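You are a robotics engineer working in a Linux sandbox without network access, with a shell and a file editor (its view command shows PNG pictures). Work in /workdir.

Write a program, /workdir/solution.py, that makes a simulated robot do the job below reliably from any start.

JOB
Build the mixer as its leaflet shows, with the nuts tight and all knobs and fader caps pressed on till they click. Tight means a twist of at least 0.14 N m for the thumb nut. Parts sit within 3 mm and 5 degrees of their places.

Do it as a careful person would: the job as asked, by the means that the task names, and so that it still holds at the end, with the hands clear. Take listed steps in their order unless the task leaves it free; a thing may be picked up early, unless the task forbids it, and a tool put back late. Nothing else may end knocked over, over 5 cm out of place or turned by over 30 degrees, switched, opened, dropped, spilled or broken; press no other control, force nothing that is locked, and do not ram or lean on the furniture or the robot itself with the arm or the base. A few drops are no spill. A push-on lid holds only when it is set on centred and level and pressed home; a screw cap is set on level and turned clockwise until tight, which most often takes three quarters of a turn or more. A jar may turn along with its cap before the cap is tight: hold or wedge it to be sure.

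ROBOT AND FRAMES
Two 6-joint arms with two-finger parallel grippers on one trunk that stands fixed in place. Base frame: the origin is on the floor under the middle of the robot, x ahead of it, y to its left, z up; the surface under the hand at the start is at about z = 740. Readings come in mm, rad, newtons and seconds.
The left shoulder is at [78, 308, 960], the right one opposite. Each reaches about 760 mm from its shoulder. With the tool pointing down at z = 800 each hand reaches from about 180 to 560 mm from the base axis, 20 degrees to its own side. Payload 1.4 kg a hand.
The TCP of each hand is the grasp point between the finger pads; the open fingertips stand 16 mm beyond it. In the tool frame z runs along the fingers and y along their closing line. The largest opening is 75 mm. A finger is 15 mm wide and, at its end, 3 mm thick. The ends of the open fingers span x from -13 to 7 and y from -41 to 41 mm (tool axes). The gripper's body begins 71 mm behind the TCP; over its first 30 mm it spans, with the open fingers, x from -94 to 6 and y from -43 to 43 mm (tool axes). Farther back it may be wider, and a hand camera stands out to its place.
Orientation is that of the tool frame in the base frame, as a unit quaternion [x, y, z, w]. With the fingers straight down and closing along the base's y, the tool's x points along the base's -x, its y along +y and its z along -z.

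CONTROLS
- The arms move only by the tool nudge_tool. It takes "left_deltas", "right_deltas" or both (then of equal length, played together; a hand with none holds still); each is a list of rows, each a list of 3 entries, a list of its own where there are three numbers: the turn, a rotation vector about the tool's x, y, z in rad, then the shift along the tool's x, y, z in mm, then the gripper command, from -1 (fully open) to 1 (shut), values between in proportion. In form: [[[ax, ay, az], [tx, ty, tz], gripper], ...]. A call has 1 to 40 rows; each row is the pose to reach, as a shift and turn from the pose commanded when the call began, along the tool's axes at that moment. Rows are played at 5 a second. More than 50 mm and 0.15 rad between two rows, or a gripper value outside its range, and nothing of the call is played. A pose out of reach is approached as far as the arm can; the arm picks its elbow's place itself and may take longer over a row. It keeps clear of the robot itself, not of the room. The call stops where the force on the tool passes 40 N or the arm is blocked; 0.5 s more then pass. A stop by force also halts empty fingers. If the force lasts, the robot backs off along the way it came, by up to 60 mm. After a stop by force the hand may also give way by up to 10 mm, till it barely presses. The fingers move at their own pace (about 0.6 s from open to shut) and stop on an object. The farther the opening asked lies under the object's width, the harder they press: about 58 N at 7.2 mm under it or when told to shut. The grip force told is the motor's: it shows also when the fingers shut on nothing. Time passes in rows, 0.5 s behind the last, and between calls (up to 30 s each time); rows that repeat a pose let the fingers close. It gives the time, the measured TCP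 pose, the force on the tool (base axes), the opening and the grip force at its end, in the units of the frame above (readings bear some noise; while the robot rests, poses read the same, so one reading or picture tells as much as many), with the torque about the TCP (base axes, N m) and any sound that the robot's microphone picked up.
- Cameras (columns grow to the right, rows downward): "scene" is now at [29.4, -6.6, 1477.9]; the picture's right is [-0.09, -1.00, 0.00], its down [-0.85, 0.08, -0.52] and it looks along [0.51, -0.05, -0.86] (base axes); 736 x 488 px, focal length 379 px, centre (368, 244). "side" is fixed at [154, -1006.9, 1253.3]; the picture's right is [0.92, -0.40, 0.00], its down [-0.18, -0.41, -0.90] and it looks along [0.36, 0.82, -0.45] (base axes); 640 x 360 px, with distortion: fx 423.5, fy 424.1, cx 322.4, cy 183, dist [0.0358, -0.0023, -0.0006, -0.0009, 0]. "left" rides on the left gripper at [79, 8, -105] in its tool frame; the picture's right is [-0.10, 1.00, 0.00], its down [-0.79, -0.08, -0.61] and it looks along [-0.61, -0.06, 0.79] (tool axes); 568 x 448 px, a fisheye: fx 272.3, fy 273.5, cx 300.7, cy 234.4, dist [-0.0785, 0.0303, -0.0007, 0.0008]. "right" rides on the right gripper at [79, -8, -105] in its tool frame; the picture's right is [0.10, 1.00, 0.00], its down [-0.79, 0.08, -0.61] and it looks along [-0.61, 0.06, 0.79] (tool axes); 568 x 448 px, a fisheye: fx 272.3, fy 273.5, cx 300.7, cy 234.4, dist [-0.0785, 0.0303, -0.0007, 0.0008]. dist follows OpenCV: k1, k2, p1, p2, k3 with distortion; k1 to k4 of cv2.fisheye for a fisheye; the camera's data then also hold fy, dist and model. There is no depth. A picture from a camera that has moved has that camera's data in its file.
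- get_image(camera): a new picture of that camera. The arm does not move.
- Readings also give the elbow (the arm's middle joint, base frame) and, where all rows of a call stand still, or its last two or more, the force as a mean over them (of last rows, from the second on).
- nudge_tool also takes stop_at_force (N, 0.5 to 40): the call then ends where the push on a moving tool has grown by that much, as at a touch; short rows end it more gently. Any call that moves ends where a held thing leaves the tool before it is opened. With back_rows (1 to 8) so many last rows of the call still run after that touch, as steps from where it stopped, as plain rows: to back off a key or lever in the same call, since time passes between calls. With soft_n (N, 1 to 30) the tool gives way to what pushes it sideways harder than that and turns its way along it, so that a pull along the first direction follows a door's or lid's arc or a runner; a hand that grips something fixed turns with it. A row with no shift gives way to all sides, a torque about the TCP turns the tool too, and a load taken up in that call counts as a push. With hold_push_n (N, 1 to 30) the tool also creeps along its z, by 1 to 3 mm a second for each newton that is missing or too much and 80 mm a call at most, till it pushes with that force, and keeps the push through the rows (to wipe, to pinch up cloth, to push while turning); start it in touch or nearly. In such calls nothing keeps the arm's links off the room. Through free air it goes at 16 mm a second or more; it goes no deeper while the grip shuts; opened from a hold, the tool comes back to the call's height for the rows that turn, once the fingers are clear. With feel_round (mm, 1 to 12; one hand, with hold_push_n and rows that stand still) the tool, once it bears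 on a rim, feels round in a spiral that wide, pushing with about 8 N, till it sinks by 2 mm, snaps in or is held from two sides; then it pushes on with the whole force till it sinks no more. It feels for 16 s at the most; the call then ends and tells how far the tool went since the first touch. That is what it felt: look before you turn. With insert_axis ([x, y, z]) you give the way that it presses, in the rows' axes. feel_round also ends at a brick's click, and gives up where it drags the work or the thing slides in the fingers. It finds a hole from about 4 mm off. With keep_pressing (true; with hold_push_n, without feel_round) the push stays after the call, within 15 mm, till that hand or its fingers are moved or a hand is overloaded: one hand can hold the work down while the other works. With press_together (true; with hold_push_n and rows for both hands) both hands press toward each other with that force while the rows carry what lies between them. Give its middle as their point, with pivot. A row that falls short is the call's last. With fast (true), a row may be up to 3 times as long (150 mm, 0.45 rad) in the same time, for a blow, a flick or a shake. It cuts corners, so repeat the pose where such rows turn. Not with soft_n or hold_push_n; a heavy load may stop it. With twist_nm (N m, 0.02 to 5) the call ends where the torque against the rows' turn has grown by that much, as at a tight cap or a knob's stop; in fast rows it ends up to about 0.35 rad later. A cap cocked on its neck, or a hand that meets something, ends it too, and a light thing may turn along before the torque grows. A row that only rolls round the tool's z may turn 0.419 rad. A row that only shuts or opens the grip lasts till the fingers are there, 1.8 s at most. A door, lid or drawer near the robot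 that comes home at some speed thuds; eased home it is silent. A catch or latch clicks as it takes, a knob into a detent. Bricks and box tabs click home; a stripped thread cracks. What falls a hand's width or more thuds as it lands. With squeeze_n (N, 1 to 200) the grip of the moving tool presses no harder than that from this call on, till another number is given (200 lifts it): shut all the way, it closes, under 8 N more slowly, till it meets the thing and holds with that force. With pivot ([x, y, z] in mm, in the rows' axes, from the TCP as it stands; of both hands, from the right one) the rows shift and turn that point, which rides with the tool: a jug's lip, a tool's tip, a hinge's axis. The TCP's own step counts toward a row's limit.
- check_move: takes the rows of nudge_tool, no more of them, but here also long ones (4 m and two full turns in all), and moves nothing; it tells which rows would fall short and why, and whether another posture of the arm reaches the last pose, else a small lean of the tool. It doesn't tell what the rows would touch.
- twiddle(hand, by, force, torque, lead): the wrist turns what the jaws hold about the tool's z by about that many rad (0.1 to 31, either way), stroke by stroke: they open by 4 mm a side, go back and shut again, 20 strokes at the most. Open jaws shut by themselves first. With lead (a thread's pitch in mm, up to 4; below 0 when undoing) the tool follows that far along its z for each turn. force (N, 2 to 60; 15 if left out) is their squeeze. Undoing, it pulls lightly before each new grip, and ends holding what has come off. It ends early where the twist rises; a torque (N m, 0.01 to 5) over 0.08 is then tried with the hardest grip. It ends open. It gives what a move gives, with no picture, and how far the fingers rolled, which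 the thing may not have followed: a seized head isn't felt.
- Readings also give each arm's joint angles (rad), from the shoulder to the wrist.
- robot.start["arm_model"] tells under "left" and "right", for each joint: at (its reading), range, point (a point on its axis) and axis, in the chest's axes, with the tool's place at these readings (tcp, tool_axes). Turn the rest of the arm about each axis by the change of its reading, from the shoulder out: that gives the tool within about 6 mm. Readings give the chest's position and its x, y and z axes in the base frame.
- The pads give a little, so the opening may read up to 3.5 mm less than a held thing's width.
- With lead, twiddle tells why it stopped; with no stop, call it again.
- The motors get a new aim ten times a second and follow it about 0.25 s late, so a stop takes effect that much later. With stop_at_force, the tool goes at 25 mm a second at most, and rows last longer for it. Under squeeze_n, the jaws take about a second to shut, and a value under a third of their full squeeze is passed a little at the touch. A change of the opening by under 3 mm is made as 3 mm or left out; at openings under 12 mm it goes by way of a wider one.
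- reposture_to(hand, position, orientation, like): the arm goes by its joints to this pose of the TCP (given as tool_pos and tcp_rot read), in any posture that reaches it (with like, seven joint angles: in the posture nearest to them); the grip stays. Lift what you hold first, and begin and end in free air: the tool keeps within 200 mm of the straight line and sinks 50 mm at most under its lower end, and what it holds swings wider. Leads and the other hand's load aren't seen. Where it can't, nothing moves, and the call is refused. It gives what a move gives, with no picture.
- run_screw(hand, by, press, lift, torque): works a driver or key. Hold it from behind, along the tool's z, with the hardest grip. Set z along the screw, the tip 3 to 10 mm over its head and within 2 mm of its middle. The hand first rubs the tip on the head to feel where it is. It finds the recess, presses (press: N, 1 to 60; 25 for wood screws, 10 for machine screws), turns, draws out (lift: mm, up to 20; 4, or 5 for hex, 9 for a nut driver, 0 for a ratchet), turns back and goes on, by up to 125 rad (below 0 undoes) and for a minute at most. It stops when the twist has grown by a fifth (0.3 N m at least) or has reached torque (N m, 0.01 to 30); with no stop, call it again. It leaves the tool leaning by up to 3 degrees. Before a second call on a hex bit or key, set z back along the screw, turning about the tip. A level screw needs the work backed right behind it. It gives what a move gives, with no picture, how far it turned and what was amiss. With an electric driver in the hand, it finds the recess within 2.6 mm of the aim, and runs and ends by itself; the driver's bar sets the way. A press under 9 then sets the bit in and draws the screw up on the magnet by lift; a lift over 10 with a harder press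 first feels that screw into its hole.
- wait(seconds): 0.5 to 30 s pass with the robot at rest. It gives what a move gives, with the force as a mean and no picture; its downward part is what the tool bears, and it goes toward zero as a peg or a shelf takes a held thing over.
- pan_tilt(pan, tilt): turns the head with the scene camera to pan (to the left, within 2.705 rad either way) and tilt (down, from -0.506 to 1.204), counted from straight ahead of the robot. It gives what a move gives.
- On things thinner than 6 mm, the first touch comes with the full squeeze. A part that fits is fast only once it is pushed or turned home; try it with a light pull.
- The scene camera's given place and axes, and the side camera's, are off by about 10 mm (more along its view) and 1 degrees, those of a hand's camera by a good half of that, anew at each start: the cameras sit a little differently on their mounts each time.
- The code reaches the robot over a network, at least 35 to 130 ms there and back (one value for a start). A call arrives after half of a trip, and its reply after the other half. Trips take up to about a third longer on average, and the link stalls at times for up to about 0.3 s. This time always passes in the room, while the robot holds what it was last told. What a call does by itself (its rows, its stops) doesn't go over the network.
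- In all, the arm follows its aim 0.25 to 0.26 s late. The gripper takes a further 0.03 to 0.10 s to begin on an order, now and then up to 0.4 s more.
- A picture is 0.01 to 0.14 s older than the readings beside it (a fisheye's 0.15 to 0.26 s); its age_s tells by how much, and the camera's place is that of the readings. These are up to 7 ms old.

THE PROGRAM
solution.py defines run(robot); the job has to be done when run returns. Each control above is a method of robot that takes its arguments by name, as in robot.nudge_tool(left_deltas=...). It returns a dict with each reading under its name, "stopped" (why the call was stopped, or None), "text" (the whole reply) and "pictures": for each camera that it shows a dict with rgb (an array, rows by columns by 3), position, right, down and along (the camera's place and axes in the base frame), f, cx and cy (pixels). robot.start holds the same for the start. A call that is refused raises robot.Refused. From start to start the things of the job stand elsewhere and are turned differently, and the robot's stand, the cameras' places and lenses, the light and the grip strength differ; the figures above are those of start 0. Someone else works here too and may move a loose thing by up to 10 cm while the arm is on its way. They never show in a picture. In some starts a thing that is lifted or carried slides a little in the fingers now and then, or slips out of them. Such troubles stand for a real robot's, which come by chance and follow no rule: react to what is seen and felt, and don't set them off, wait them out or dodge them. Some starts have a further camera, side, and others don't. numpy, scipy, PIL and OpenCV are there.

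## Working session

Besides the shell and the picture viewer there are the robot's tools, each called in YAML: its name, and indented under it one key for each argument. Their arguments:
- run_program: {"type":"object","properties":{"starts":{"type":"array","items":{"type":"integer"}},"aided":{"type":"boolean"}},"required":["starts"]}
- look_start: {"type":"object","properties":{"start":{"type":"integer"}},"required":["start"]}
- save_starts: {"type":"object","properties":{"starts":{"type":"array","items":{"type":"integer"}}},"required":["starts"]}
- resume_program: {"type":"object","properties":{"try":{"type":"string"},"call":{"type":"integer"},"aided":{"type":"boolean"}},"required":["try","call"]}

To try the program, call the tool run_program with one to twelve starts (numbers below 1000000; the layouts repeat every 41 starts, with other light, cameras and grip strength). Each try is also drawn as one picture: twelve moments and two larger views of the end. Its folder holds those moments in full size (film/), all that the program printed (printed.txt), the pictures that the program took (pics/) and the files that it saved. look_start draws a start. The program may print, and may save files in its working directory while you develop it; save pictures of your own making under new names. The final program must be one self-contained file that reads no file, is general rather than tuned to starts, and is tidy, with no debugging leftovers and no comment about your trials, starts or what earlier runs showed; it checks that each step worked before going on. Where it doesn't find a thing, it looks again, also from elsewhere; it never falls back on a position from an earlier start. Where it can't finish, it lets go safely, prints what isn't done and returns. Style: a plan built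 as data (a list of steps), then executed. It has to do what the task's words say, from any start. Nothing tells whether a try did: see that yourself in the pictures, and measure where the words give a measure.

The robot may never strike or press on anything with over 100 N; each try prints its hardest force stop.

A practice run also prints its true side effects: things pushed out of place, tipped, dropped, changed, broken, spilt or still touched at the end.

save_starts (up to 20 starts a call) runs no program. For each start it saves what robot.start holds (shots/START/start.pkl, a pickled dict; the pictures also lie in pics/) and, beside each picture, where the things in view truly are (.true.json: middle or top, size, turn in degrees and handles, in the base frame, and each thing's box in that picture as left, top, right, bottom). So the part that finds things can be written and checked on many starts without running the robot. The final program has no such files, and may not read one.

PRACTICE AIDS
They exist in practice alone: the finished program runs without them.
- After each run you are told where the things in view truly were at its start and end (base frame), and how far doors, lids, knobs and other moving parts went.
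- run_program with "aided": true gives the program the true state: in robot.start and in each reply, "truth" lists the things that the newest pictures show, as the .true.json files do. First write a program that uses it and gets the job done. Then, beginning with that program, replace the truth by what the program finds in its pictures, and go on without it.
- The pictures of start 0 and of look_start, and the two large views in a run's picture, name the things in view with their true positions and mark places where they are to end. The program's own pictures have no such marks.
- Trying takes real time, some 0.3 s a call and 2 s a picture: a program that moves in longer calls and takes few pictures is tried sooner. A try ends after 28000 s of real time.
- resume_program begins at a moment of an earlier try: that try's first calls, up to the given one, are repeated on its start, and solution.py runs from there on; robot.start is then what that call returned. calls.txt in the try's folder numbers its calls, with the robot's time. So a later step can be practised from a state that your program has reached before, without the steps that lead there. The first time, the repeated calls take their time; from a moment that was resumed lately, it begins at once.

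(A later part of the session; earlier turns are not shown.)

```bash
cd /workdir && cat src/e_views.py src/c_models.py
```

```text
# ---------------------------------------------------------------- what a hand camera sees on the table

CELL, GRID_CORNER = 2.5, np.array([100.0, -800.0])
GRID = GRID_CORNER + CELL * np.moveaxis(np.indices((350, 620)), 0, -1)
# Colours as they differ from the table's: the range of hue (degrees) and of strength, in log ratios.
TINTS = {"blue": (105, 165, 0.2, 9), "red": (-28, 10, 0.45, 9), "yellow": (-96, -54, 0.38, 9),
         "wood": (-62, -38, 0.4, 9), "green": (-165, -115, 0.35, 9), "teal": (165, 195, 0.22, 9),
         "pale": (-85, -25, 0.1, 0.4), "table": (0, 361, -1, 0.075)}


def disc(radius):
    return cv2.getStructuringElement(cv2.MORPH_ELLIPSE, (2 * int(radius / CELL) + 1,) * 2)


def cells(points):
    index = np.round((points[..., :2] - GRID_CORNER) / CELL).astype(int)
    return tuple(np.moveaxis(np.clip(index, 0, np.array(GRID.shape[:2]) - 1), -1, 0))


class Part:
    """A loose nut, knob or cap. Its pose is level, on the table or the faceplate, however it lies."""

    def __init__(self, kind, T, weight=1.0, lie=0):
        self.kind, self.pose, self.weight, self.lie = kind, T, weight, lie

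    @property
    def has_sides(self):
        return self.kind == "cap" or self.lie == 1

    @property
    def solids(self):
        return part_model(self.kind, self.lie)

    @property
    def place(self):
        return self.pose[:2, 3]

    @property
    def on_mixer(self):
        return self.pose[2, 3] > TABLE + 30


def how_it_lies(part, views):
    """The part, in whichever way of lying best explains some close views of it."""
    kinds = {part.kind, LOOKALIKES.get(part.kind, part.kind)}
    trials = [Part(kind, part.pose, part.weight, lie) for kind in sorted(kinds) for lie in range(kind != part.kind, 3)]
    trials = [Part(trial.kind, trial.pose @ pose(about_z(yaw * DEG)), trial.weight, trial.lie) for trial in trials
              for yaw in range(0, 360 if trial.lie == 1 else 180 if trial.has_sides else 1, 30)]
    scores, poses = np.zeros(len(trials)), {}
    for view in views:
        fits = {trial: fit for trial in trials if (fit := view.find_part(trial, 0.35))}
        best = max(fits.values(), key=lambda fit: fit.merit, default=None)
        if best and best.quality > 0.6:
            misfits = {trial: view.misfit(trial.solids, fit.pose, best.outline) for trial, fit in fits.items()}
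            gaps = np.log([misfits.get(trial, np.inf) / min(misfits.values()) for trial in trials])
            scores += np.minimum(gaps, 0.6) + [(0, 0.1, 0.02)[trial.lie] for trial in trials]
            poses.update({trial: view.grounded(view.camera @ fit.pose, TABLE) for trial, fit in fits.items()})
    found = trials[scores.argmin()]
    if found not in poses:
        raise Trouble(f"the {part.kind} part is not where it was")
    return Part(found.kind, poses[found], part.weight, found.lie)


class View:
    """A hand camera's picture, placed in the room by the newest calibration."""

    def __init__(self, arm):
        self.arm, self.picture = arm, arm.picture()
        self.reading, self.fingers, self.held = arm.reading, arm.fingers(), arm.carried()
        logs = np.log(cv2.GaussianBlur(self.picture.rgb.astype(np.float32), (0, 0), 0.8) + 10)
        self.light, tint = np.exp(logs.max(-1)), logs[..., ::2] - logs[..., 1:2]
        if arm.table_tint is None:
            tints = self.on_grid(np.dstack([tint, self.light]), 0, GRID[100:240:2, 120:520:2]).reshape(-1, 3)
            counts, *edges = np.histogram2d(*tints[tints[:, 2] > 55, :2].T, 30, [[-0.3, 0.06], [-0.12, 0.24]])
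            peak = np.unravel_index(cv2.GaussianBlur(counts, (0, 0), 1).argmax(), counts.shape)
            arm.table_tint = np.array([edge[k:k + 2].mean() for edge, k in zip(edges, peak)])
        self.tint = tint - arm.table_tint
        hue, strength = np.arctan2(self.tint[..., 1], self.tint[..., 0]) / DEG, norm(self.tint, axis=-1)
        self.masks = {name: ((hue - a) % 360 < b - a) & (c < strength) & (strength < d)
                      for name, (a, b, c, d) in TINTS.items()}
        self.masks["table"] &= self.light > 42
        self.masks["pale"] &= self.light > 100

    @property
    def tool(self):
        return self.arm.rig.calibration.true_pose(self.reading, self.arm.side)

    @property
    def camera(self):
        return self.tool @ inv(self.arm.tool_in_camera)

    def pixels_of(self, points):
        return self.picture.project(apply(inv(self.camera), points))

    def on_grid(self, image, height, grid=GRID):
        """An image of the picture's size, laid onto the level plane at a height over the table."""
        pixels = self.pixels_of(np.dstack([grid, np.full(grid.shape[:2], TABLE + height)]))
        pixels = np.where(self.picture.shows(pixels)[..., None], pixels, -9).astype(np.float32)
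        return cv2.remap(image.astype(np.float32), pixels[..., 0], pixels[..., 1], cv2.INTER_LINEAR)

    def covered(self, scene=()):
        """The pixels that show the fingers, something of the scene, or nothing of use."""
        pixels = np.moveaxis(np.indices(self.light.shape)[::-1, 1::3, 1::3], 0, -1)
        bodies = [self.fingers, *self.held] + [(solids, inv(self.camera) @ T) for solids, T in scene]
        hit = cast(bodies, self.picture.rays(pixels.reshape(-1, 2)))[1].reshape(pixels.shape[:2]) >= 0
        hit = (hit | ~self.picture.shows(pixels)).astype(np.uint8)
        return cv2.dilate(cv2.resize(hit, self.light.shape[::-1], interpolation=cv2.INTER_NEAREST), np.ones((3, 3))) > 0

    def best_rectangle(self, tint, half, height):
        """The score and pose of the rectangle on the table that a colour fills best."""
        inside, table = (self.on_grid(self.masks[name], height, GRID[::2, ::2]) for name in (tint, "table"))
        offsets = (np.moveaxis(np.indices((75, 75)), 0, -1) - 37) * 2 * CELL
        trials = []
        for yaw in np.arange(0, 180, 7.5) * DEG:
            beyond = (abs(offsets @ about_z(yaw)[:2, :2]) - half).max(-1)
            core, ring = (beyond < 0) * 1.0, ((beyond > 0) & (beyond < 25)) * 1.0
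            scores = sum(cv2.filter2D(image, -1, kernel, borderType=cv2.BORDER_CONSTANT)
                         for image, kernel in ((inside, core - 2 * ring), (table, 0.3 * ring - core))) / core.sum()
            trials.append((scores.max(), on_table(*GRID[::2, ::2].reshape(-1, 2)[scores.argmax()], yaw)))
        return max(trials, key=lambda trial: trial[0])

    def evidence(self, tints, scene):
        """For each tint an image that is high where it shows beside a scene's things, and low on table or rack."""
        free = ~self.covered(scene)
        bare = self.masks["table"] | self.masks["wood"]
        return {tint: cv2.GaussianBlur(((self.masks[tint] - 0.5 * bare) * free).astype(np.float32), (0, 0), 1.5)
                for tint in tints}

    def likeness(self, solids, T):
        """How well the picture's reds and greens agree with those of a model at T in the camera's frame."""
        pixels = np.moveaxis(np.indices(self.light.shape)[::-1, ::2, ::2], 0, -1).reshape(-1, 2)
        pixels = pixels[self.picture.shows(pixels)]
        colour, index, _ = cast([(solids, T), self.fingers, *self.held], self.picture.rays(pixels))
        own = (index >= 0) & (index < len(solids)) & (colour[:, 0] > 0)
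        if own.sum() < 50:
            return 0.0
        redness = np.log((colour[own, 0] + 10) / (colour[own, 1] + 10))
        return np.corrcoef(redness, self.tint[pixels[own, 1], pixels[own, 0], 0])[0, 1]

    def fit_part(self, kind, T):
        """Fits a part that stands on the table near T."""
        spread = (1e-3, 1e-3, 0.5 if kind == "cap" else 1e-3, 20, 20, 0.5)
        return Fit(self.picture, PART_MODELS[kind] + GROUND, inv(self.camera) @ T, spread, [self.fingers],
                   reaches=(5, 3, 2, 2), spacing=2.0)

    def grounded(self, T, level):
        """A part's pose T, slid along the line of sight until it stands at a level."""
        eye = self.camera[:3, 3]
        ray = T[:3, 3] + 9 * UP - eye
        return pose(about_z(yaw_of(T)), eye + ray * (level + 9 - eye[2]) / ray[2] - 9 * UP)

    def find_part(self, part, least=0.55):
        """The fit of a part within a finger's width or two of where it is thought to be, or None."""
        camera, T, turning = self.camera, part.pose, part.has_sides
        solids = part.solids + (PLATE_GROUND if part.on_mixer else GROUND)
        starts = likely_poses(self.picture, solids, inv(camera) @ T, [self.fingers], 28, 20 * DEG * turning, 0, 4)
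        guesses = [self.grounded(near, T[2, 3]) for near in [T] + [camera @ start for start in starts]]
        fits = [Fit(self.picture, solids, inv(camera) @ guess, (1e-3, 1e-3, 0.5 if turning else 1e-3, 20, 20, 6),
                    [self.fingers], reaches=(5, 3, 2, 2), spacing=2.0) for guess in guesses]
        fits = [fit for fit in fits if fit.quality > least and self.is_coloured_like(part.kind, fit.pose)]
        return max(fits, key=lambda fit: fit.merit, default=None)

    def misfit(self, solids, T, outline):
        """How much of the picture round an outline is left unexplained by a model at T, in whatever light."""
        (left, top), (right, bottom) = outline.pixels.min(0) - 5, outline.pixels.max(0) + 5
        pixels = np.moveaxis(np.mgrid[top:bottom:0.5, left:right:0.5][::-1], 0, -1)
        faces = [solid.painted(solid.normals) for solid in solids]
        normals, index, _ = cast([(faces, T)], self.picture.rays(pixels.reshape(-1, 2)))
        inside, marked = (index >= 0)[:, None], np.array([solid.flat for solid in solids] + [False])[index]
        shading = np.c_[inside, normals, normals ** 2, normals * np.roll(normals, 1, 1)] * inside
        ground = np.c_[~inside, (pixels.reshape(-1, 2) - (left, top)) / 40] * ~inside
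        terms, logs = (cv2.GaussianBlur(image.reshape(*pixels.shape[:2], -1), (0, 0), blur).reshape(len(index), -1)
                       for image, blur in ((np.c_[marked, shading, ground], 1.8),
                                           (np.log(self.picture.colours(pixels) + 10), 1.0)))
        seen, terms = np.c_[(logs.mean(1) + 0.5 * terms[:, 0]) / 2, logs[:, ::2] - logs[:, 1:2]], terms[:, 1:]
        weights = np.linalg.solve(terms.T @ terms + np.eye(terms.shape[1]), terms.T @ seen)
        return norm(seen - terms @ weights, axis=1).mean()

    def is_coloured_like(self, kind, T):
        """Whether the picture has a part's colour where that part would be at T in the camera's frame."""
        points = [(x, y, z) for x in (-5, 0, 5) for y in (-5, 0, 5) for z in (4, 8, 12)]
        pixels = self.picture.project(apply(T, points))
        rows, columns = np.round(pixels[self.picture.shows(pixels)]).astype(int).T[::-1]
        counts = {name: self.masks[name][rows, columns].sum() for name in ("red", "blue", "yellow")}
        own = "yellow" if kind == "nut" else kind
        return counts[own] > 8 if own in counts else max(counts.values()) < 6

    def has_even_top(self, place):
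        """Whether a yellow part has the evenly lit top of a knob, and not the gleam and the hole of a nut."""
        patch = np.array([(x, y, 0) for x in range(-4, 5) for y in range(-4, 5) if x * x + y * y <= 20])
        colours = self.picture.colours(self.pixels_of(place + 18 * UP + patch[::2, None] + patch)) + 10
        light, blueness = colours.sum(-1), np.log(colours[..., 2] / colours[..., 1]).mean(1) - self.arm.table_tint[1]
        return (light.std(1) / light.mean(1) + np.maximum(blueness + 0.35, 0)).min() < 0.065

    def parts(self, scene, table):
        """The loose parts in the picture. scene: the large things; table: the cells of the table's top."""
        camera, free = self.camera, ~self.covered(scene)
        coloured = self.masks["red"] | self.masks["blue"] | self.masks["yellow"]
        plain = ~self.masks["table"] & ~cv2.dilate(coloured.astype(np.uint8), np.ones((5, 5))).astype(bool)
        found = []
        for tint, mask in [(name, self.masks[name]) for name in ("red", "blue", "yellow")] + [("plain", plain)]:
            mask = cv2.morphologyEx((mask & free).astype(np.uint8), cv2.MORPH_OPEN, np.ones((2, 2)))
            for contour in cv2.findContours(mask, cv2.RETR_CCOMP, cv2.CHAIN_APPROX_SIMPLE)[0]:
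                if cv2.contourArea(contour) < 700:
                    cv2.drawContours(mask, [cv2.convexHull(contour) if tint == "yellow" else contour], -1, 1, -1)
            depth = cv2.GaussianBlur(cv2.distanceTransform(mask, cv2.DIST_L2, 5), (0, 0), 1)
            peaks = np.argwhere((depth > 2) & (depth == cv2.dilate(depth, np.ones((9, 9)))))
            for row, column in sorted(peaks, key=lambda peak: -depth[tuple(peak)]):
                ray = camera[:3, :3] @ self.picture.rays((column, row))
                distance = (TABLE + 8 - camera[2, 3]) / min(ray[2], -0.01)
                spot, scale = camera[:3, 3] + distance * ray, distance / self.picture.focal[0]
                radius = (depth[row, column] + 0.8) * scale
                if distance > 620 or not 5 < radius < 20 or not table[cells(spot)]:
                    continue
                angles = np.arange(24) * np.pi / 12
                ring = (column, row) + np.c_[np.cos(angles), np.sin(angles)] * (radius + 10) / scale
                ring = np.round(ring[self.picture.shows(ring)]).astype(int).T[::-1]
                if self.masks["table"][tuple(ring)].sum() >= 9 and all(norm(p.place - spot[:2]) > 14 for p in found):
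                    found += self.name_part(tint, radius, spot, distance)
        return found

    def name_part(self, tint, radius, spot, distance):
        """The part, if any, that fits a round blob of a tint."""
        if tint == "yellow":
            trials = [("yellow" if self.has_even_top(spot - 8 * UP) else "nut", 0)]
        elif tint == "plain":
            trials = [("black", 0)] if radius > 11.7 else [("cap", yaw * DEG) for yaw in range(0, 180, 30)]
        else:
            trials = [(tint, 0)]
        fits = [(kind, self.fit_part(kind, on_table(*spot[:2], yaw))) for kind, yaw in trials]
        kind, fit = max(fits, key=lambda named: named[1].merit)
        T = levelled(self.camera @ fit.pose)
        sure = fit.quality > (0.3 if kind == "nut" else 0.5)
        return [Part(kind, T, (0.5 + fit.quality / 2) * (300 / distance) ** 3)] if sure else []


# ---------------------------------------------------------------- the kit and the fingers
# The mixer's frame has x towards the MAIN side, y towards the GAIN row and z up from its foot.

COLUMNS = (-69, -23, 23, 69)  # CH1, CH2, CH3, MAIN
GAIN_ROW, TONE_ROW, MAIN_ROW, FADER_ROW = 52, 14, -36, -38
STUDS = [(x, y) for x in (-111, 111) for y in (-76, 76)]
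RACK_SLOTS = (-66, -22, 22, 66)
RACK_FLOOR, CASE_FLOOR, PLATE_FOOT, PLATE_TOP, STUD_TOP, SHAFT_TOP, LEVER_TOP = 6.0, 8.0, 50.0, 52.0, 60.5, 68.0, 63.0
HANDLE_X, HANDLE_Z = 111.0, 31.0
CARD_LYING = 6.0  # the height of a card's board when it lies flat
SIGNS = (-1, 1)
CREAM = (225, 215, 190)
GROUND = [box((-900, 900), (-900, 900), (-20, 0), (112, 130, 145), tracked=False)]
PLATE_GROUND = [box((-900, 900), (-900, 900), (-20, 0), CREAM, tracked=False)]


def shaft_rows(main):
    return GAIN_ROW, MAIN_ROW if main else TONE_ROW


def card_marks(main):
    """Points on a card, by the colour that shows there."""
    return {"red" if main else "green": [(0, y, z) for y in range(-66, 67, 12) for z in (10, 16, 22)],
            "yellow": [(0, y, 3) for y in range(-24, 25, 8)],
            "teal": [(0, y + 3 * a, 33 + 3 * b) for y in shaft_rows(main) for a in SIGNS for b in SIGNS]}


def card_model(main, x=0.0, z=0.0):
    board = ((200, 75, 65), (125, 38, 25)) if main else ((70, 125, 75), (40, 58, 25))
    solids = [box(around(x, 1.26), (-72, 72), (z, z + 35.7), *board)]
    solids += [box(around(x, 2.4), (s * 72, s * 80), (z, z + 37.7), (62, 60, 60), (38, 35, 35)) for s in SIGNS]
    for y in shaft_rows(main):
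        solids += [box(around(x, 5.85), around(y, 6.9), (z + 26.6, z + 39.5), (55, 90, 95), (40, 58, 52)),
                   cylinder(x, y, 2.5, (z + 39.5, z + 60), (170, 165, 160), (125, 115, 105), sides=10)]
    if not main:
        solids += [box(around(x, 4.7), around(FADER_ROW, 31.9), (z + 28.6, z + 39.7), ANY),
                   box(around(x, 1.2), around(FADER_ROW, 4), (z + 39.7, z + 55), ANY)]
    return solids


def stray_model(main):
    """A card that is in no slot shows its gold contacts, too."""
    return card_model(main) + [box(around(0, 1.3), (-28, 28), (0, 6), (190, 175, 80), (190, 175, 80))]


def rack_model():
    solids = [box((-88.2, 88.2), (-83.1, 83.1), (0, RACK_FLOOR), (155, 115, 75))]
    for a, b in zip((-89.5, *RACK_SLOTS), (*RACK_SLOTS, 89.5)):
        solids += [box((a + 1.6, b - 1.6), around(s * 64, 4.9), (RACK_FLOOR, 26), (190, 140, 90), (110, 70, 35))
                   for s in SIGNS]
    return solids


def case_model():
    wall, red = ((80, 80, 82), (48, 48, 50)), (175, 50, 40)
    solids = [box((-122, 122), (-86, 86), (2, CASE_FLOOR), (35, 105, 55))]
    for s in SIGNS:
        solids += [box((-126.7, 126.7), (s * 85.9, s * 89.5), (2, PLATE_FOOT), *wall),
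                   box((s * 122, s * 126.7), (-86, 86), (2, PLATE_FOOT), *wall),
                   box((s * 126.7, s * 137.1), (-90.7, 90.7), (2, 48.4), (125, 85, 60))]
        for x in COLUMNS:
            socket, guide = (red, red) if x == COLUMNS[-1] else ((40, 40, 40), (200, 195, 175))
            solids.append(box(around(x + s * 4.7, 1.75), (-29.6, 29.6), (CASE_FLOOR, 12.8), socket))
            solids += [box(around(x + s * 6.2, 1.6), around(end * 78.9, 7.2), (CASE_FLOOR, 42.3), guide)
                       for end in SIGNS]
    for x, y in STUDS:
        solids += [cylinder(x, y, 5.5, (CASE_FLOOR, PLATE_FOOT), (170, 170, 170), ANY, sides=6, tracked=False),
                   cylinder(x, y, 1.9, (PLATE_FOOT, STUD_TOP), ANY, sides=8)]
    return solids


def plate_model(z=0.0, hole=(85, 100, 110)):
    face = (z + 2, z + 2.02)
    solids = [box((-125, 125), (-90, 90), (z, face[0]), CREAM, CREAM)]
    for x in COLUMNS:
        main = x == COLUMNS[-1]
        solids += [cylinder(x, y, 4.35, face, hole, flat=True) for y in shaft_rows(main)]
        if not main:
            solids.append(box(around(x, 2.7), around(FADER_ROW, 28), face, hole, flat=True))
    solids += [cylinder(x, y, 3.4, face, hole, flat=True) for x, y in STUDS]
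    for k, lamp in enumerate([(170, 60, 50), (200, 160, 60)] + [(75, 130, 70)] * 4):
        solids += [box(around(x, 3.1), around(23.1 - 5.83 * k, 1.6), face, lamp, flat=True) for x in (64, 74)]
    for x in (-HANDLE_X, HANDLE_X):
        solids += [cylinder(x, y, 5, (face[0], z + 30), ANY, sides=6, tracked=False) for y in (-32, 32)]
        solids.append(box(around(x, 4), (-36, 36), around(z + HANDLE_Z, 4), ANY, tracked=False))
    return solids


def round_model(profile, colour, vivid=True):
    """A turned part from its (radius, height) steps."""
    return [cylinder(0, 0, *zip(a, b), colour, colour, sides=20, vivid=vivid) for a, b in zip(profile, profile[1:])]


KNOB = ((8.5, 0), (8.5, 15.6), (7.1, 18))
PART_MODELS = {
    "nut": [cylinder(0, 0, 6.5, (0, 4.4), ANY), cylinder(0, 0, 9.6, (4.4, 13), ANY, sides=20),
            cylinder(0, 0, 3.1, (13, 13.02), ANY, flat=True)],
    "red": round_model(KNOB, (140, 30, 28)),
    "blue": round_model(KNOB, (35, 65, 140)),
    "yellow": round_model(KNOB, (160, 125, 20)),
    "black": round_model(((14, 0), (14, 15.6), (12.6, 18)), (30, 30, 32), vivid=False),
    "cap": [box((-6.6, 6.6), (-11.9, 11.9), (0, 12.4), (215, 205, 195), (85, 85, 85)),
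            box((-6.4, 6.4), (-0.6, 0.6), (12.4, 12.42), (60, 55, 50), flat=True)],
}
LOOKALIKES = {"nut": "yellow", "yellow": "nut", "cap": "black", "black": "cap"}  # toppled, and from afar


@functools.cache
def part_model(kind, lie):
    """A part that stands on its foot (lie 0), lies on its side with its top towards x (1) or is upside down (2)."""
    if kind == "cap":
        hole = box((-1.8, 1.8), (-4.5, 4.5), (0, -0.02), ANY, tracked=False, flat=True)
    else:
        hole = cylinder(0, 0, 3.3, (0, -0.02), ANY, tracked=False, flat=True)
    T = pose(rotation([0, lie * 90 * DEG, 0]))
    corners = apply(T, corners_of(PART_MODELS[kind]))
    T[:3, 3] = -(corners[:, 0].min() + corners[:, 0].max()) / 2, 0, -corners[:, 2].min()
    return [solid.at(T) for solid in PART_MODELS[kind] + [hole] * (lie > 0)]


class Seat:
    """The place of a nut, knob or cap on the mixer, and the pin (stud, shaft or lever) that takes it."""

    def __init__(self, kind, x, y):
        self.kind, self.home = kind, shift(x, y, PLATE_TOP if kind == "nut" else PLATE_TOP + 2)
        self.top = shift(x, y, {"nut": STUD_TOP, "cap": LEVER_TOP}.get(kind, SHAFT_TOP))
        self.fast = False


def closed_model():
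    """What shows of the mixer once the faceplate is on."""
    solids = [box((-126.7, 126.7), (-89.5, 89.5), (2, PLATE_FOOT), (48, 48, 50), (48, 48, 50), tracked=False)]
    solids += [box((s * 126.7, s * 137.1), (-90.7, 90.7), (2, 48.4), (125, 85, 60)) for s in SIGNS]
    solids += [cylinder(x, y, 1.9, (PLATE_TOP, STUD_TOP), ANY, sides=8) for x, y in STUDS]
    for x in COLUMNS:
        main = x == COLUMNS[-1]
        solids += [cylinder(x, y, 2.5, (PLATE_TOP, SHAFT_TOP), (170, 165, 160), (125, 115, 105), sides=10)
                   for y in shaft_rows(main)]
        if not main:
            solids.append(box(around(x, 1.2), around(FADER_ROW, 4), (PLATE_TOP, LEVER_TOP), ANY))
    return solids + plate_model(PLATE_FOOT, (70, 65, 55))


# A finger's sections from tip to root, in the tool's frame: z, x from, x to, y from, y to.
FINGER = ((16, -4.7, 7.2, 0, 2.6), (-8.9, -24.8, 6.5, 0.3, 7.4), (-48, -65.8, 7.2, 4.2, 22.9), (-70, -89, 7, 4, 24))
# The outermost points of the gripper's body and of its camera.
HAND_CORNERS = np.array([(x, s * y, z, 1) for x, y, z in ((-97, 46, -68), (9, 46, -68), (112, 24, -119))
                         for s in SIGNS])


def finger_model(opening):
    solids = []
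    for s in SIGNS:
        rings = [[(x, s * (opening / 2 + y), z) for x, y in ((x0, y0), (x1, y0), (x1, y1), (0.3 * x0 + 0.7 * x1, y1))]
                 for z, x0, x1, y0, y1 in FINGER]
        solids += [Solid(rings[k + 1], rings[k], (30, 30, 32), (30, 30, 32), tracked=k < 2) for k in range(3)]
    return solids
```

```bash
cd /workdir && cat src/h_work.py src/j_plan.py
```

```text
# ---------------------------------------------------------------- handling the large things

class Handling:
    """Takes, carries and sets down things, always by what the hand's camera shows just before."""

    def __init__(self, robot):
        self.rig = Rig(robot)
        self.bench = Bench(self.rig)
        self.planner = Planner(self.bench)
        self.wary = False  # something has gone wrong, so that parts may have been knocked over
        for arm in self.rig.arms:
            arm.find_fingers(Picture(robot.start["pictures"][arm.name]))

    def park(self, arm):
        goal = outlook(arm, *PARKING)
        if norm(gap_between(arm.pose, goal)[3:]) > 40:
            arm.travel(goal)

    def carry(self, arm, goal):
        arm.follow(self.planner.low_way(arm, goal), step=20)

    def hover(self, arm, thing, place, height, within=1.0, width=None):
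        """Brings a hand, or what it holds, over a place on a large thing; gives the thing's pose as seen from there."""
        def over(T, height):
            return backed(T @ place @ (inv(arm.load.pose) if arm.load else np.eye(4)), height)

        if arm.load and arm.load.kind in PART_MODELS:
            self.carry(arm, arm.within_reach(over(self.bench.place(thing), height + 10)))
        else:
            arm.travel(arm.raised(over(self.bench.place(thing), 0)), width)
        for _ in range(6):
            view = View(arm)
            seen = self.bench.sight(view, thing)
            if arm.load:
                self.refit(view, thing, seen, arm.load.pose)
            goal = over(seen, height)
            miss = gap_between(arm.pose, goal)
            if norm(miss[3:]) < within + 1 and norm(miss[:3]) < (4 if thing == "card" else 1.5) * DEG:
                return seen
            if ease(goal, arm.side) < -0.15:
                raise Trouble(f"the {thing} is out of reach")
            if norm(miss[3:5]) > 12:
                arm.travel(goal)
            arm.settle(goal, within, 1 * DEG, 3, known=norm(miss[3:5]) > 12)
        raise Trouble(f"the hand does not come to rest over the {thing}")

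    def refit(self, view, thing, seen, guess):
        """Measures how a card or part sits in the fingers. A part's height is taken from the guess."""
        arm, load = view.arm, view.arm.load
        spread = (0.05, 0.01, 0.01, 1, 4, 4) if load.kind == "card" else (0.01, 0.01, 0.02, 3, 3, 0.2)
        behind = [view.fingers, (self.bench.model(thing) + GROUND, inv(view.camera) @ seen)]
        fits = []
        for y, z in itertools.product((0, -6, 6), (0, -7, -14, 7)) if load.kind == "card" else [(0, 0)]:
            fits.append(Fit(view.picture, load.solids, arm.tool_in_camera @ guess @ shift(0, y, z), spread, behind,
                            reaches=(8, 5, 3, 2, 2), spacing=2.0))
            if fits[-1].quality > 0.54:
                break
        fit = max(fits, key=lambda fit: fit.quality)
        load.pose = inv(arm.tool_in_camera) @ fit.pose if fit.quality > 0.42 else guess

    def close_on(self, arm, load):
        arm.grip(0)
        if not load.least < arm.opening < load.most:
            raise Trouble(f"the fingers missed the {load.kind}")
        arm.load = load

    def let_go(self, arm, width, height=CRUISE):
        arm.relax()
        arm.load = None
        arm.grip(width)
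        arm.rise(height)

    def look_for(self, arm, part, goal, width):
        """Brings a loose part's pose up to date from over a hand's goal, or else from beside it."""
        bench, before = self.bench, part.pose
        plain = pose(about_z(arm.bearing(part.place)), before[:3, 3]) @ hand_pose((-40, 0, 95), 0, 30 * DEG)
        for look in (shift(z=45) @ goal, shift(-20, 50, 85) @ goal, shift(-20, -50, 85) @ goal, plain):
            arm.travel(arm.within_reach(look), width)
            view = View(arm)
            if part.on_mixer:
                on_case = inv(bench.place("case")) @ part.pose
                part.pose = levelled(bench.sight(view, "case") @ on_case)
            else:
                bench.notice(view)
            fit = view.find_part(part)
            if fit:
                found = view.grounded(view.camera @ fit.pose, part.pose[2, 3])
                yaw = wrap(yaw_of(found) - yaw_of(before), np.pi) if part.has_sides else 0.0
                part.pose = pose(about_z(yaw_of(before) + yaw), found[:3, 3])
                return
        raise Trouble(f"the {part.kind} part is not where it was")

    def examine(self, part):
        """Looks at a part on the table from three sides, and notes how it lies."""
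        arm, views, relief = self.rig.left if part.place[1] > 0 else self.rig.right, [], self.bench.obstacles()
        self.park(self.rig.other(arm))
        for turn in (-50, 50, 0):
            for height in range(45, 130, 12):
                place = on_table(*part.place, arm.bearing(part.place) + turn * DEG)
                post = arm.within_reach(place @ pinch(28 * DEG, height))
                if clearance(post, 30, cv2.dilate(relief * (relief < TALL), disc(10))) > 10:
                    break
            arm.travel(post, 30)
            views.append(View(arm))
            self.bench.notice(views[-1])
        found = how_it_lies(part, views)
        if found.lie or part.lie:
            part.kind, part.pose, part.lie = found.kind, found.pose, found.lie

    def stand_up(self, part):
        """Stands a part on its foot, by quarter turns, if it has fallen over; says whether it had."""
        for moves in range(6):
            self.examine(part)
            if part.lie == 0:
                return moves > 0
            transfer, spot = self.planner.righting(part)
            if not np.isfinite(transfer.cost):
                self.draw_in(part)
                return True
            self.take(part, transfer)
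            part = self.set_down(transfer.arm, spot)
        raise Trouble(f"the {part.kind} part cannot be stood up")

    def pick(self, part, transfer):
        """Takes a part that stands on the table or the faceplate."""
        if self.wary and not part.on_mixer and self.stand_up(part):
            raise Trouble(f"the {part.kind} part had fallen over")
        self.take(part, transfer)

    def take(self, part, transfer):
        arm = transfer.arm
        self.park(self.rig.other(arm))
        self.look_for(arm, part, part.pose @ transfer.take, transfer.opening)
        over = arm.within_reach(shift(z=17) @ part.pose @ transfer.take)
        arm.move(arm.raised(over, arm.pose[2, 3] - TABLE), over)
        arm.settle(over, 1.5, 1.5 * DEG, 3, known=True)
        arm.lower(part.pose @ transfer.take)
        widths = transfer.width - 4.5, transfer.width + 3
        self.close_on(arm, Load(part.kind, PART_MODELS[part.kind], transfer.leave, *widths))
        self.bench.parts.remove(part)

    def set_down(self, arm, spot):
        """Stands the part in a hand on the table or the faceplate, if the spot is still free."""
        goal, kind = spot @ inv(arm.load.pose), arm.load.kind
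        over = arm.within_reach(shift(z=34) @ goal)
        self.carry(arm, over)
        arm.settle(over, 2, 1 * DEG, 3, known=True)
        if any(norm(part.pose[:3, 3] - spot[:3, 3]) < 28 for part in self.bench.notice(View(arm))):
            raise Trouble(f"the spot for the {kind} part is taken")
        arm.lower(shift(z=7) @ goal)
        arm.move(shift(z=-3) @ goal, step=3)
        self.let_go(arm, arm.opening + 14)
        self.bench.parts.append(Part(kind, spot))
        return self.bench.parts[-1]

    def draw_in(self, part):
        """Slides a part that no hand can take closer to the robot."""
        arm, poses = self.planner.rake(part, self.rig.arms)
        self.park(self.rig.other(arm))
        self.look_for(arm, part, poses[0], 0)
        arm, poses = self.planner.rake(part, [arm])
        arm.travel(arm.within_reach(shift(z=25) @ poses[0]))
        arm.settle(shift(z=10) @ poses[0], 2, 1 * DEG, 4)
        for depth in range(6, 26, 3):  # so far out the arm is soft, and this is a light push
            arm.move(shift(z=-depth) @ poses[0], step=3, rest=3)
            sunk = gap_between(arm.pose, poses[0])[5]
            if sunk > 7 or depth - sunk > 14:
                break
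        arm.move(*shift(z=-depth) @ poses, step=5, rest=2)
        self.let_go(arm, 0)
        self.park(arm)
        self.bench.survey()

    def clear(self, path, half, berth):
        """Moves the loose parts away that a large thing's path would come nearer to than berth."""
        for _ in range(24):
            options = []
            for part in self.planner.in_the_way(path, half, berth):
                spots = self.planner.spots(part, lambda places: outside(path, half, places).min(0) > berth + 14)
                transfers = ((self.planner.transfer(part, spot, 8), spot) for spot in spots[:120:3])
                options += itertools.islice(((t, spot, part) for t, spot in transfers if np.isfinite(t.cost)), 1)
                if options:
                    break
            if not options:
                return
            transfer, spot, part = options[0]
            self.pick(part, transfer)
            self.set_down(transfer.arm, spot)

    def place_case(self):
        """Draws the case within easy reach of both hands, its faders' side towards the robot."""
        for _ in range(8):
            path = self.planner.case_way()
            if path is None:
                return
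            self.clear(path, CASE_HALF, CASE_BERTH)
            self.drag_case(path)
        raise Trouble("the case does not get to its place")

    def drag_case(self, path):
        tracks, arms = self.planner.case_grips(path), self.rig.arms
        self.rig.move({arm: [arm.raised(arm.pose), arm.raised(tracks[arm][0])] for arm in arms}, 22)
        for arm in arms:
            hold = inv(path[0]) @ tracks[arm][0]
            goal = self.hover(arm, "case", hold, 14, 1.5) @ hold
            if norm(gap_between(goal, tracks[arm][0])[3:]) > 20:
                raise Trouble("the case has been moved")
            arm.lower(goal)
            tracks[arm] = shift(*gap_between(tracks[arm][0], goal)[3:] + 5 * UP) @ tracks[arm]
        self.rig.play({arm: [arm.aim] * 3 for arm in arms}, 0, squeeze_n=200)
        if not all(1.5 < arm.opening < 12 for arm in arms):
            raise Trouble("the fingers missed the case")
        stopped = self.rig.drag(tracks)
        self.rig.move({arm: [shift(z=tracks[arm][0, 2, 3] - 5 - arm.pose[2, 3]) @ arm.pose] for arm in arms}, step=5)
        self.rig.play({arm: [arm.aim] * 3 for arm in arms}, 22)
        reached = norm(tracks[arms[0]][:, :3, 3] - arms[0].pose[:3, 3], axis=1).argmin()
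        self.rig.move({arm: [arm.within_reach(shift(z=22) @ arm.pose), arm.raised(arm.pose)] for arm in arms}, step=20)
        self.rig.calibration.put("case", path[reached])
        for arm in arms:
            self.bench.sight(View(arm), "case")
        if stopped:
            raise Trouble("the case stuck on its way")

    def fit_card(self, column):
        """Moves a card from the rack, or from wherever it has fallen, into its slot in the case."""
        bench, seat = self.bench, shift(COLUMNS[column], 0, CASE_FLOOR)
        if column in bench.carded:
            return self.check_card(self.rig.left, column)
        self.place_case()
        end = bench.place("case") @ seat
        arm = self.draw_card(column == 3, end) if bench.stray is None else self.recover_card(end)
        self.slide_in(arm, seat)
        bench.carded.add(column)
        self.check_card(arm, column)

    def draw_card(self, main, end):
        """Takes the next card out of the rack; gives the arm that holds it."""
        bench = self.bench
        slot = MAIN_SLOT if main else min(bench.racked - {MAIN_SLOT})
        start = shift(RACK_SLOTS[slot], 0, RACK_FLOOR)
        arm, hold = self.planner.card_grip(main, bench.place("rack") @ start, end)
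        self.park(self.rig.other(arm))
        goal = self.hover(arm, "rack", start @ hold, 44, width=26) @ start @ hold
        arm.lower(goal)
        self.close_on(arm, Load("card", card_model(main), hold, *CARD_WIDTHS[main]))
        bench.racked.remove(slot)
        self.lift_card(arm, goal)
        return arm

    def lift_card(self, arm, goal):
        arm.move(shift(z=30) @ goal, arm.within_reach(shift(z=65) @ goal), step=12)

    def recover_card(self, end):
        """Takes up a stray card, in several moves if need be, until an arm holds it by its faces; gives that arm."""
        bench, main = self.bench, self.bench.main_is_out
        for _ in range(6):
            arm, hold, rest = self.planner.stray_leg(end)
            height, opening, widths = (44, 22, CARD_WIDTHS[main]) if rest is None else (25, PIN_OPENING, (1, 10.5))
            self.park(self.rig.other(arm))
            goal = self.hover(arm, "card", hold, height, 2.0, opening) @ hold
            arm.lower(goal)
            self.close_on(arm, Load("card", card_model(main), hold, *widths))
            bench.stray = None
            self.lift_card(arm, goal)
            if rest is None:
                return arm
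            self.rest_card(arm, rest)
        raise Trouble("the card cannot be stood up")

    def rest_card(self, arm, rest):
        """Stands or lays the card in a hand on the table."""
        load = arm.load
        arm.follow(arm.way_to(shift(z=25) @ rest @ inv(load.pose), 170))
        for _ in range(2):
            arm.settle(shift(z=25) @ rest @ inv(load.pose), 2, 0.7 * DEG, 4)
            view = View(arm)
            fit = locate(view.picture, stray_model(self.bench.main_is_out), view.held[0][1],
                         (0.05, 0.05, 0.05, 3, 3, 3), [view.fingers, (GROUND, inv(view.camera) @ on_table(0, 0))], 15)
            if fit.quality > 0.8 * FAIR_FIT["card"]:
                load.pose = inv(arm.tool_in_camera) @ fit.pose
        goal = rest @ inv(load.pose)
        arm.lower(shift(z=6) @ goal)
        arm.move(shift(z=-3) @ goal, step=3)
        self.let_go(arm, arm.opening + 12)
        self.bench.stray = rest

    def slide_in(self, arm, seat):
        """Lowers the card in a hand into a slot of the case, presses it home and lets go."""
        for _ in range(4):
            goal = self.hover(arm, "case", seat, 42, 0.8) @ seat @ inv(arm.load.pose)
            arm.move(goal, step=5)
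            if gap_between(goal, arm.pose)[5] < 8:
                arm.move(shift(z=-10) @ goal, step=3, rest=2)
                if gap_between(goal, arm.pose)[5] < 2.5:
                    return self.let_go(arm, 26)
            arm.relax()
            arm.move(arm.within_reach(shift(z=62) @ goal), step=12)
        raise Trouble("the card does not go into its slot")

    def look_at_case(self, arm, anew=False):
        """A view of the case from over it, and the case's pose in that camera's frame."""
        case = self.bench.place("case")
        if anew or outside(case, CASE_HALF, arm.pose[:2, 3])[0] > 25:
            self.park(self.rig.other(arm))
            post = case @ hand_pose((-20 * arm.side, -20, 150), (90 - 30 * arm.side) * DEG, 8 * DEG)
            arm.travel(arm.within_reach(post))
        view = View(arm)
        return view, inv(view.camera) @ self.bench.sight(view, "case")

    def check_card(self, arm, column):
        view, case = self.look_at_case(arm)
        seat = case @ shift(COLUMNS[column], 0, CASE_FLOOR)
        others = self.bench.model("case", without=column)
        fit = Fit(view.picture, card_model(column == 3), seat, (0.02, 0.03, 0.02, 3, 3, 3),
                  [view.fingers, (others, case)], reaches=(6, 4, 2.5, 2), spacing=2.5)
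        if fit.quality < 0.45 or norm(untwist(inv(seat) @ fit.pose)[3:]) > 4:
            self.bench.carded.remove(column)
            raise Trouble("the card does not sit in its slot")

    def fit_plate(self):
        """Brings the faceplate within reach, in several moves if need be, and lays it on the case."""
        bench, arm = self.bench, None
        for _ in range(7):
            if bench.closed:
                return self.check_plate(self.rig.left if arm is None else self.rig.other(arm))
            flat = bench.propped is None
            if flat:
                self.place_case()
            arm = self.rig.left if bench.place("plate")[1, 3] > bench.place("case")[1, 3] else self.rig.right
            hold, path, height = self.planner.plate_leg(arm)
            if flat and height == OVER_CASE:
                self.lay_plate(arm, hold, path)
            else:
                self.clear(path[-1:] if height else path, PLATE_HALF, PLATE_BERTH)
                self.park(self.rig.other(arm))
                self.take_plate(arm, hold, path[0], height)
                self.carry_plate(arm, path, height)
                self.leave_plate(arm, path[-1])
                if not flat:
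                    bench.survey()
        raise Trouble("the faceplate does not get onto the case")

    def take_plate(self, arm, hold, expected, height):
        seen = self.hover(arm, "plate", hold, 36, 1.5, 28)
        if norm(gap_between(seen, expected)[3:5]) > 20:
            raise Trouble("the faceplate has been moved")
        arm.lower(seen @ hold)
        self.close_on(arm, Load("plate", plate_model(), hold, 3, 14))
        self.bench.propped = None
        if height:
            arm.move(arm.within_reach(shift(z=OVER_PARTS) @ seen @ hold), step=10)
            view = View(arm)
            fit = locate(view.picture, plate_model(), view.held[0][1], (0.1, 0.1, 0.1, 10, 10, 10), [view.fingers], 25)
            held = inv(arm.tool_in_camera) @ fit.pose
            if fit.quality < 0.6 or (arm.pose @ held)[2, 3] < TABLE + 15:
                raise Trouble("the faceplate does not hang in the fingers")
            arm.load.pose = held

    def carry_plate(self, arm, path, height):
        goals = [arm.within_reach(shift(z=height) @ T @ inv(arm.load.pose)) for T in path]
        if height:
            arm.settle(goals[0], 5, 1 * DEG, 3)
        if arm.move(*goals, step=20, rest=3)["stopped"] if height else self.rig.drag({arm: goals}):
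            raise Trouble("the faceplate met something")

    def leave_plate(self, arm, place):
        arm.move(shift(z=-3) @ place @ inv(arm.load.pose), step=6, rest=2)
        self.rig.calibration.put("plate", arm.pose @ arm.load.pose)
        self.let_go(arm, 28)
        self.bench.sight(View(arm), "plate")

    def lay_plate(self, arm, hold, path):
        """One hand lays the faceplate over the shafts and studs while the other one's camera watches."""
        bench, watcher = self.bench, self.rig.other(arm)
        self.park(arm)
        post = bench.place("case") @ hand_pose((-120 * watcher.side, -40, 178), 90 * DEG, 20 * DEG)
        watcher.travel(watcher.within_reach(post), FULL_OPENING)
        self.take_plate(arm, hold, path[0], OVER_CASE)
        case = bench.sight(View(watcher), "case")
        if norm(gap_between(case, path[-1])[3:5]) > 20:
            raise Trouble("the case has been moved")
        self.carry_plate(arm, path, OVER_CASE)

        def watch():
            view = View(watcher)
            guess = inv(view.camera) @ arm.pose @ arm.load.pose
            fit = locate(view.picture, plate_model(), guess, LOOSE, [view.fingers], 25)
            if fit.quality < 0.55:
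                raise Trouble("the faceplate is not to be seen over the case")
            arm.load.pose = inv(arm.pose) @ view.camera @ fit.pose
            return inv(case) @ view.camera @ fit.pose

        def goal(height):
            return case @ shift(z=height) @ inv(arm.load.pose)

        corners = np.array([(x, y, 0) for x, y in STUDS])
        watch()
        for _ in range(3):
            for _ in range(5):
                arm.settle(goal(SHAFT_TOP + 5), 0.6, 0.3 * DEG, 4)
                off = apply(watch(), corners) - corners - (SHAFT_TOP + 5) * UP
                if norm(off[:, :2], axis=1).max() < 1.1 and abs(off[:, 2]).max() < 3:
                    break
            for height in (STUD_TOP + 3, PLATE_FOOT + 4, PLATE_FOOT - 5):
                arm.move(goal(height), step=3, rest=2)
                if apply(watch(), corners)[:, 2].max() > max(height + 7, PLATE_FOOT + 3):
                    break
            else:
                self.let_go(arm, 28)
                bench.closed = True
                return
            arm.move(goal(SHAFT_TOP + 10), step=5)
            watch()
        raise Trouble("the faceplate does not go over the shafts")

    def check_plate(self, arm):
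        view, case = self.look_at_case(arm)
        seat = case @ shift(z=PLATE_FOOT)
        fit = Fit(view.picture, plate_model(), seat, LOOSE, [view.fingers])
        if fit.quality < 0.6 or norm(untwist(inv(seat) @ fit.pose)[3:]) > 3:
            raise Trouble("the faceplate does not lie flat on the case")




# ---------------------------------------------------------------- the plan

# The wrists' favourite roll in each attempt at a step, so that no two attempts are alike.
ROLLS = (0.0, 0.8, -0.8, 0.4, -0.4, 1.2, -1.2)
CHANNELS = COLUMNS[:3]


def make_plan():
    """The leaflet's steps: what each is called, the method that does it and that method's arguments."""
    return [
        ("case in front of the robot", Assembly.place_case),
        *[(f"card of channel {k + 1}", Assembly.fit_card, k) for k in range(3)],
        ("main card", Assembly.fit_card, 3),
        ("faceplate", Assembly.fit_plate),
        *[(f"thumb nut {k + 1}", Assembly.fit_nut, Seat("nut", x, y)) for k, (x, y) in enumerate(STUDS)],
        *[(f"red gain knob {k + 1}", Assembly.fit_knob, Seat("red", x, GAIN_ROW)) for k, x in enumerate(CHANNELS)],
        *[(f"blue tone knob {k + 1}", Assembly.fit_knob, Seat("blue", x, TONE_ROW)) for k, x in enumerate(CHANNELS)],
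        ("black main knob", Assembly.fit_knob, Seat("black", COLUMNS[3], MAIN_ROW)),
        ("yellow knob", Assembly.fit_knob, Seat("yellow", COLUMNS[3], GAIN_ROW)),
        *[(f"fader cap {k + 1}", Assembly.fit_knob, Seat("cap", x, FADER_ROW)) for k, x in enumerate(CHANNELS)],
        ("last look", Assembly.inspect),
    ]


def carry_out(work, title, action, *arguments):
    """Does one step; after a setback it frees the hands, looks round again and has another go."""
    for attempt, work.rig.favourite_roll in enumerate(ROLLS):
        try:
            if attempt or work.bench.table is None:
                work.free_hands()
                work.bench.survey()
            action(work, *arguments)
            return True
        except work.rig.setbacks as trouble:
            print(f"{title}: {trouble}")
            work.wary = True
    return False


def run(robot):
    work, plan = Assembly(robot), make_plan()
    for done, step in enumerate(plan):
        if not carry_out(work, *step):
            work.give_up()
            print("Not done:", ", ".join(title for title, *_ in plan[done:]))
            return
    print("The mixer is built.")
```

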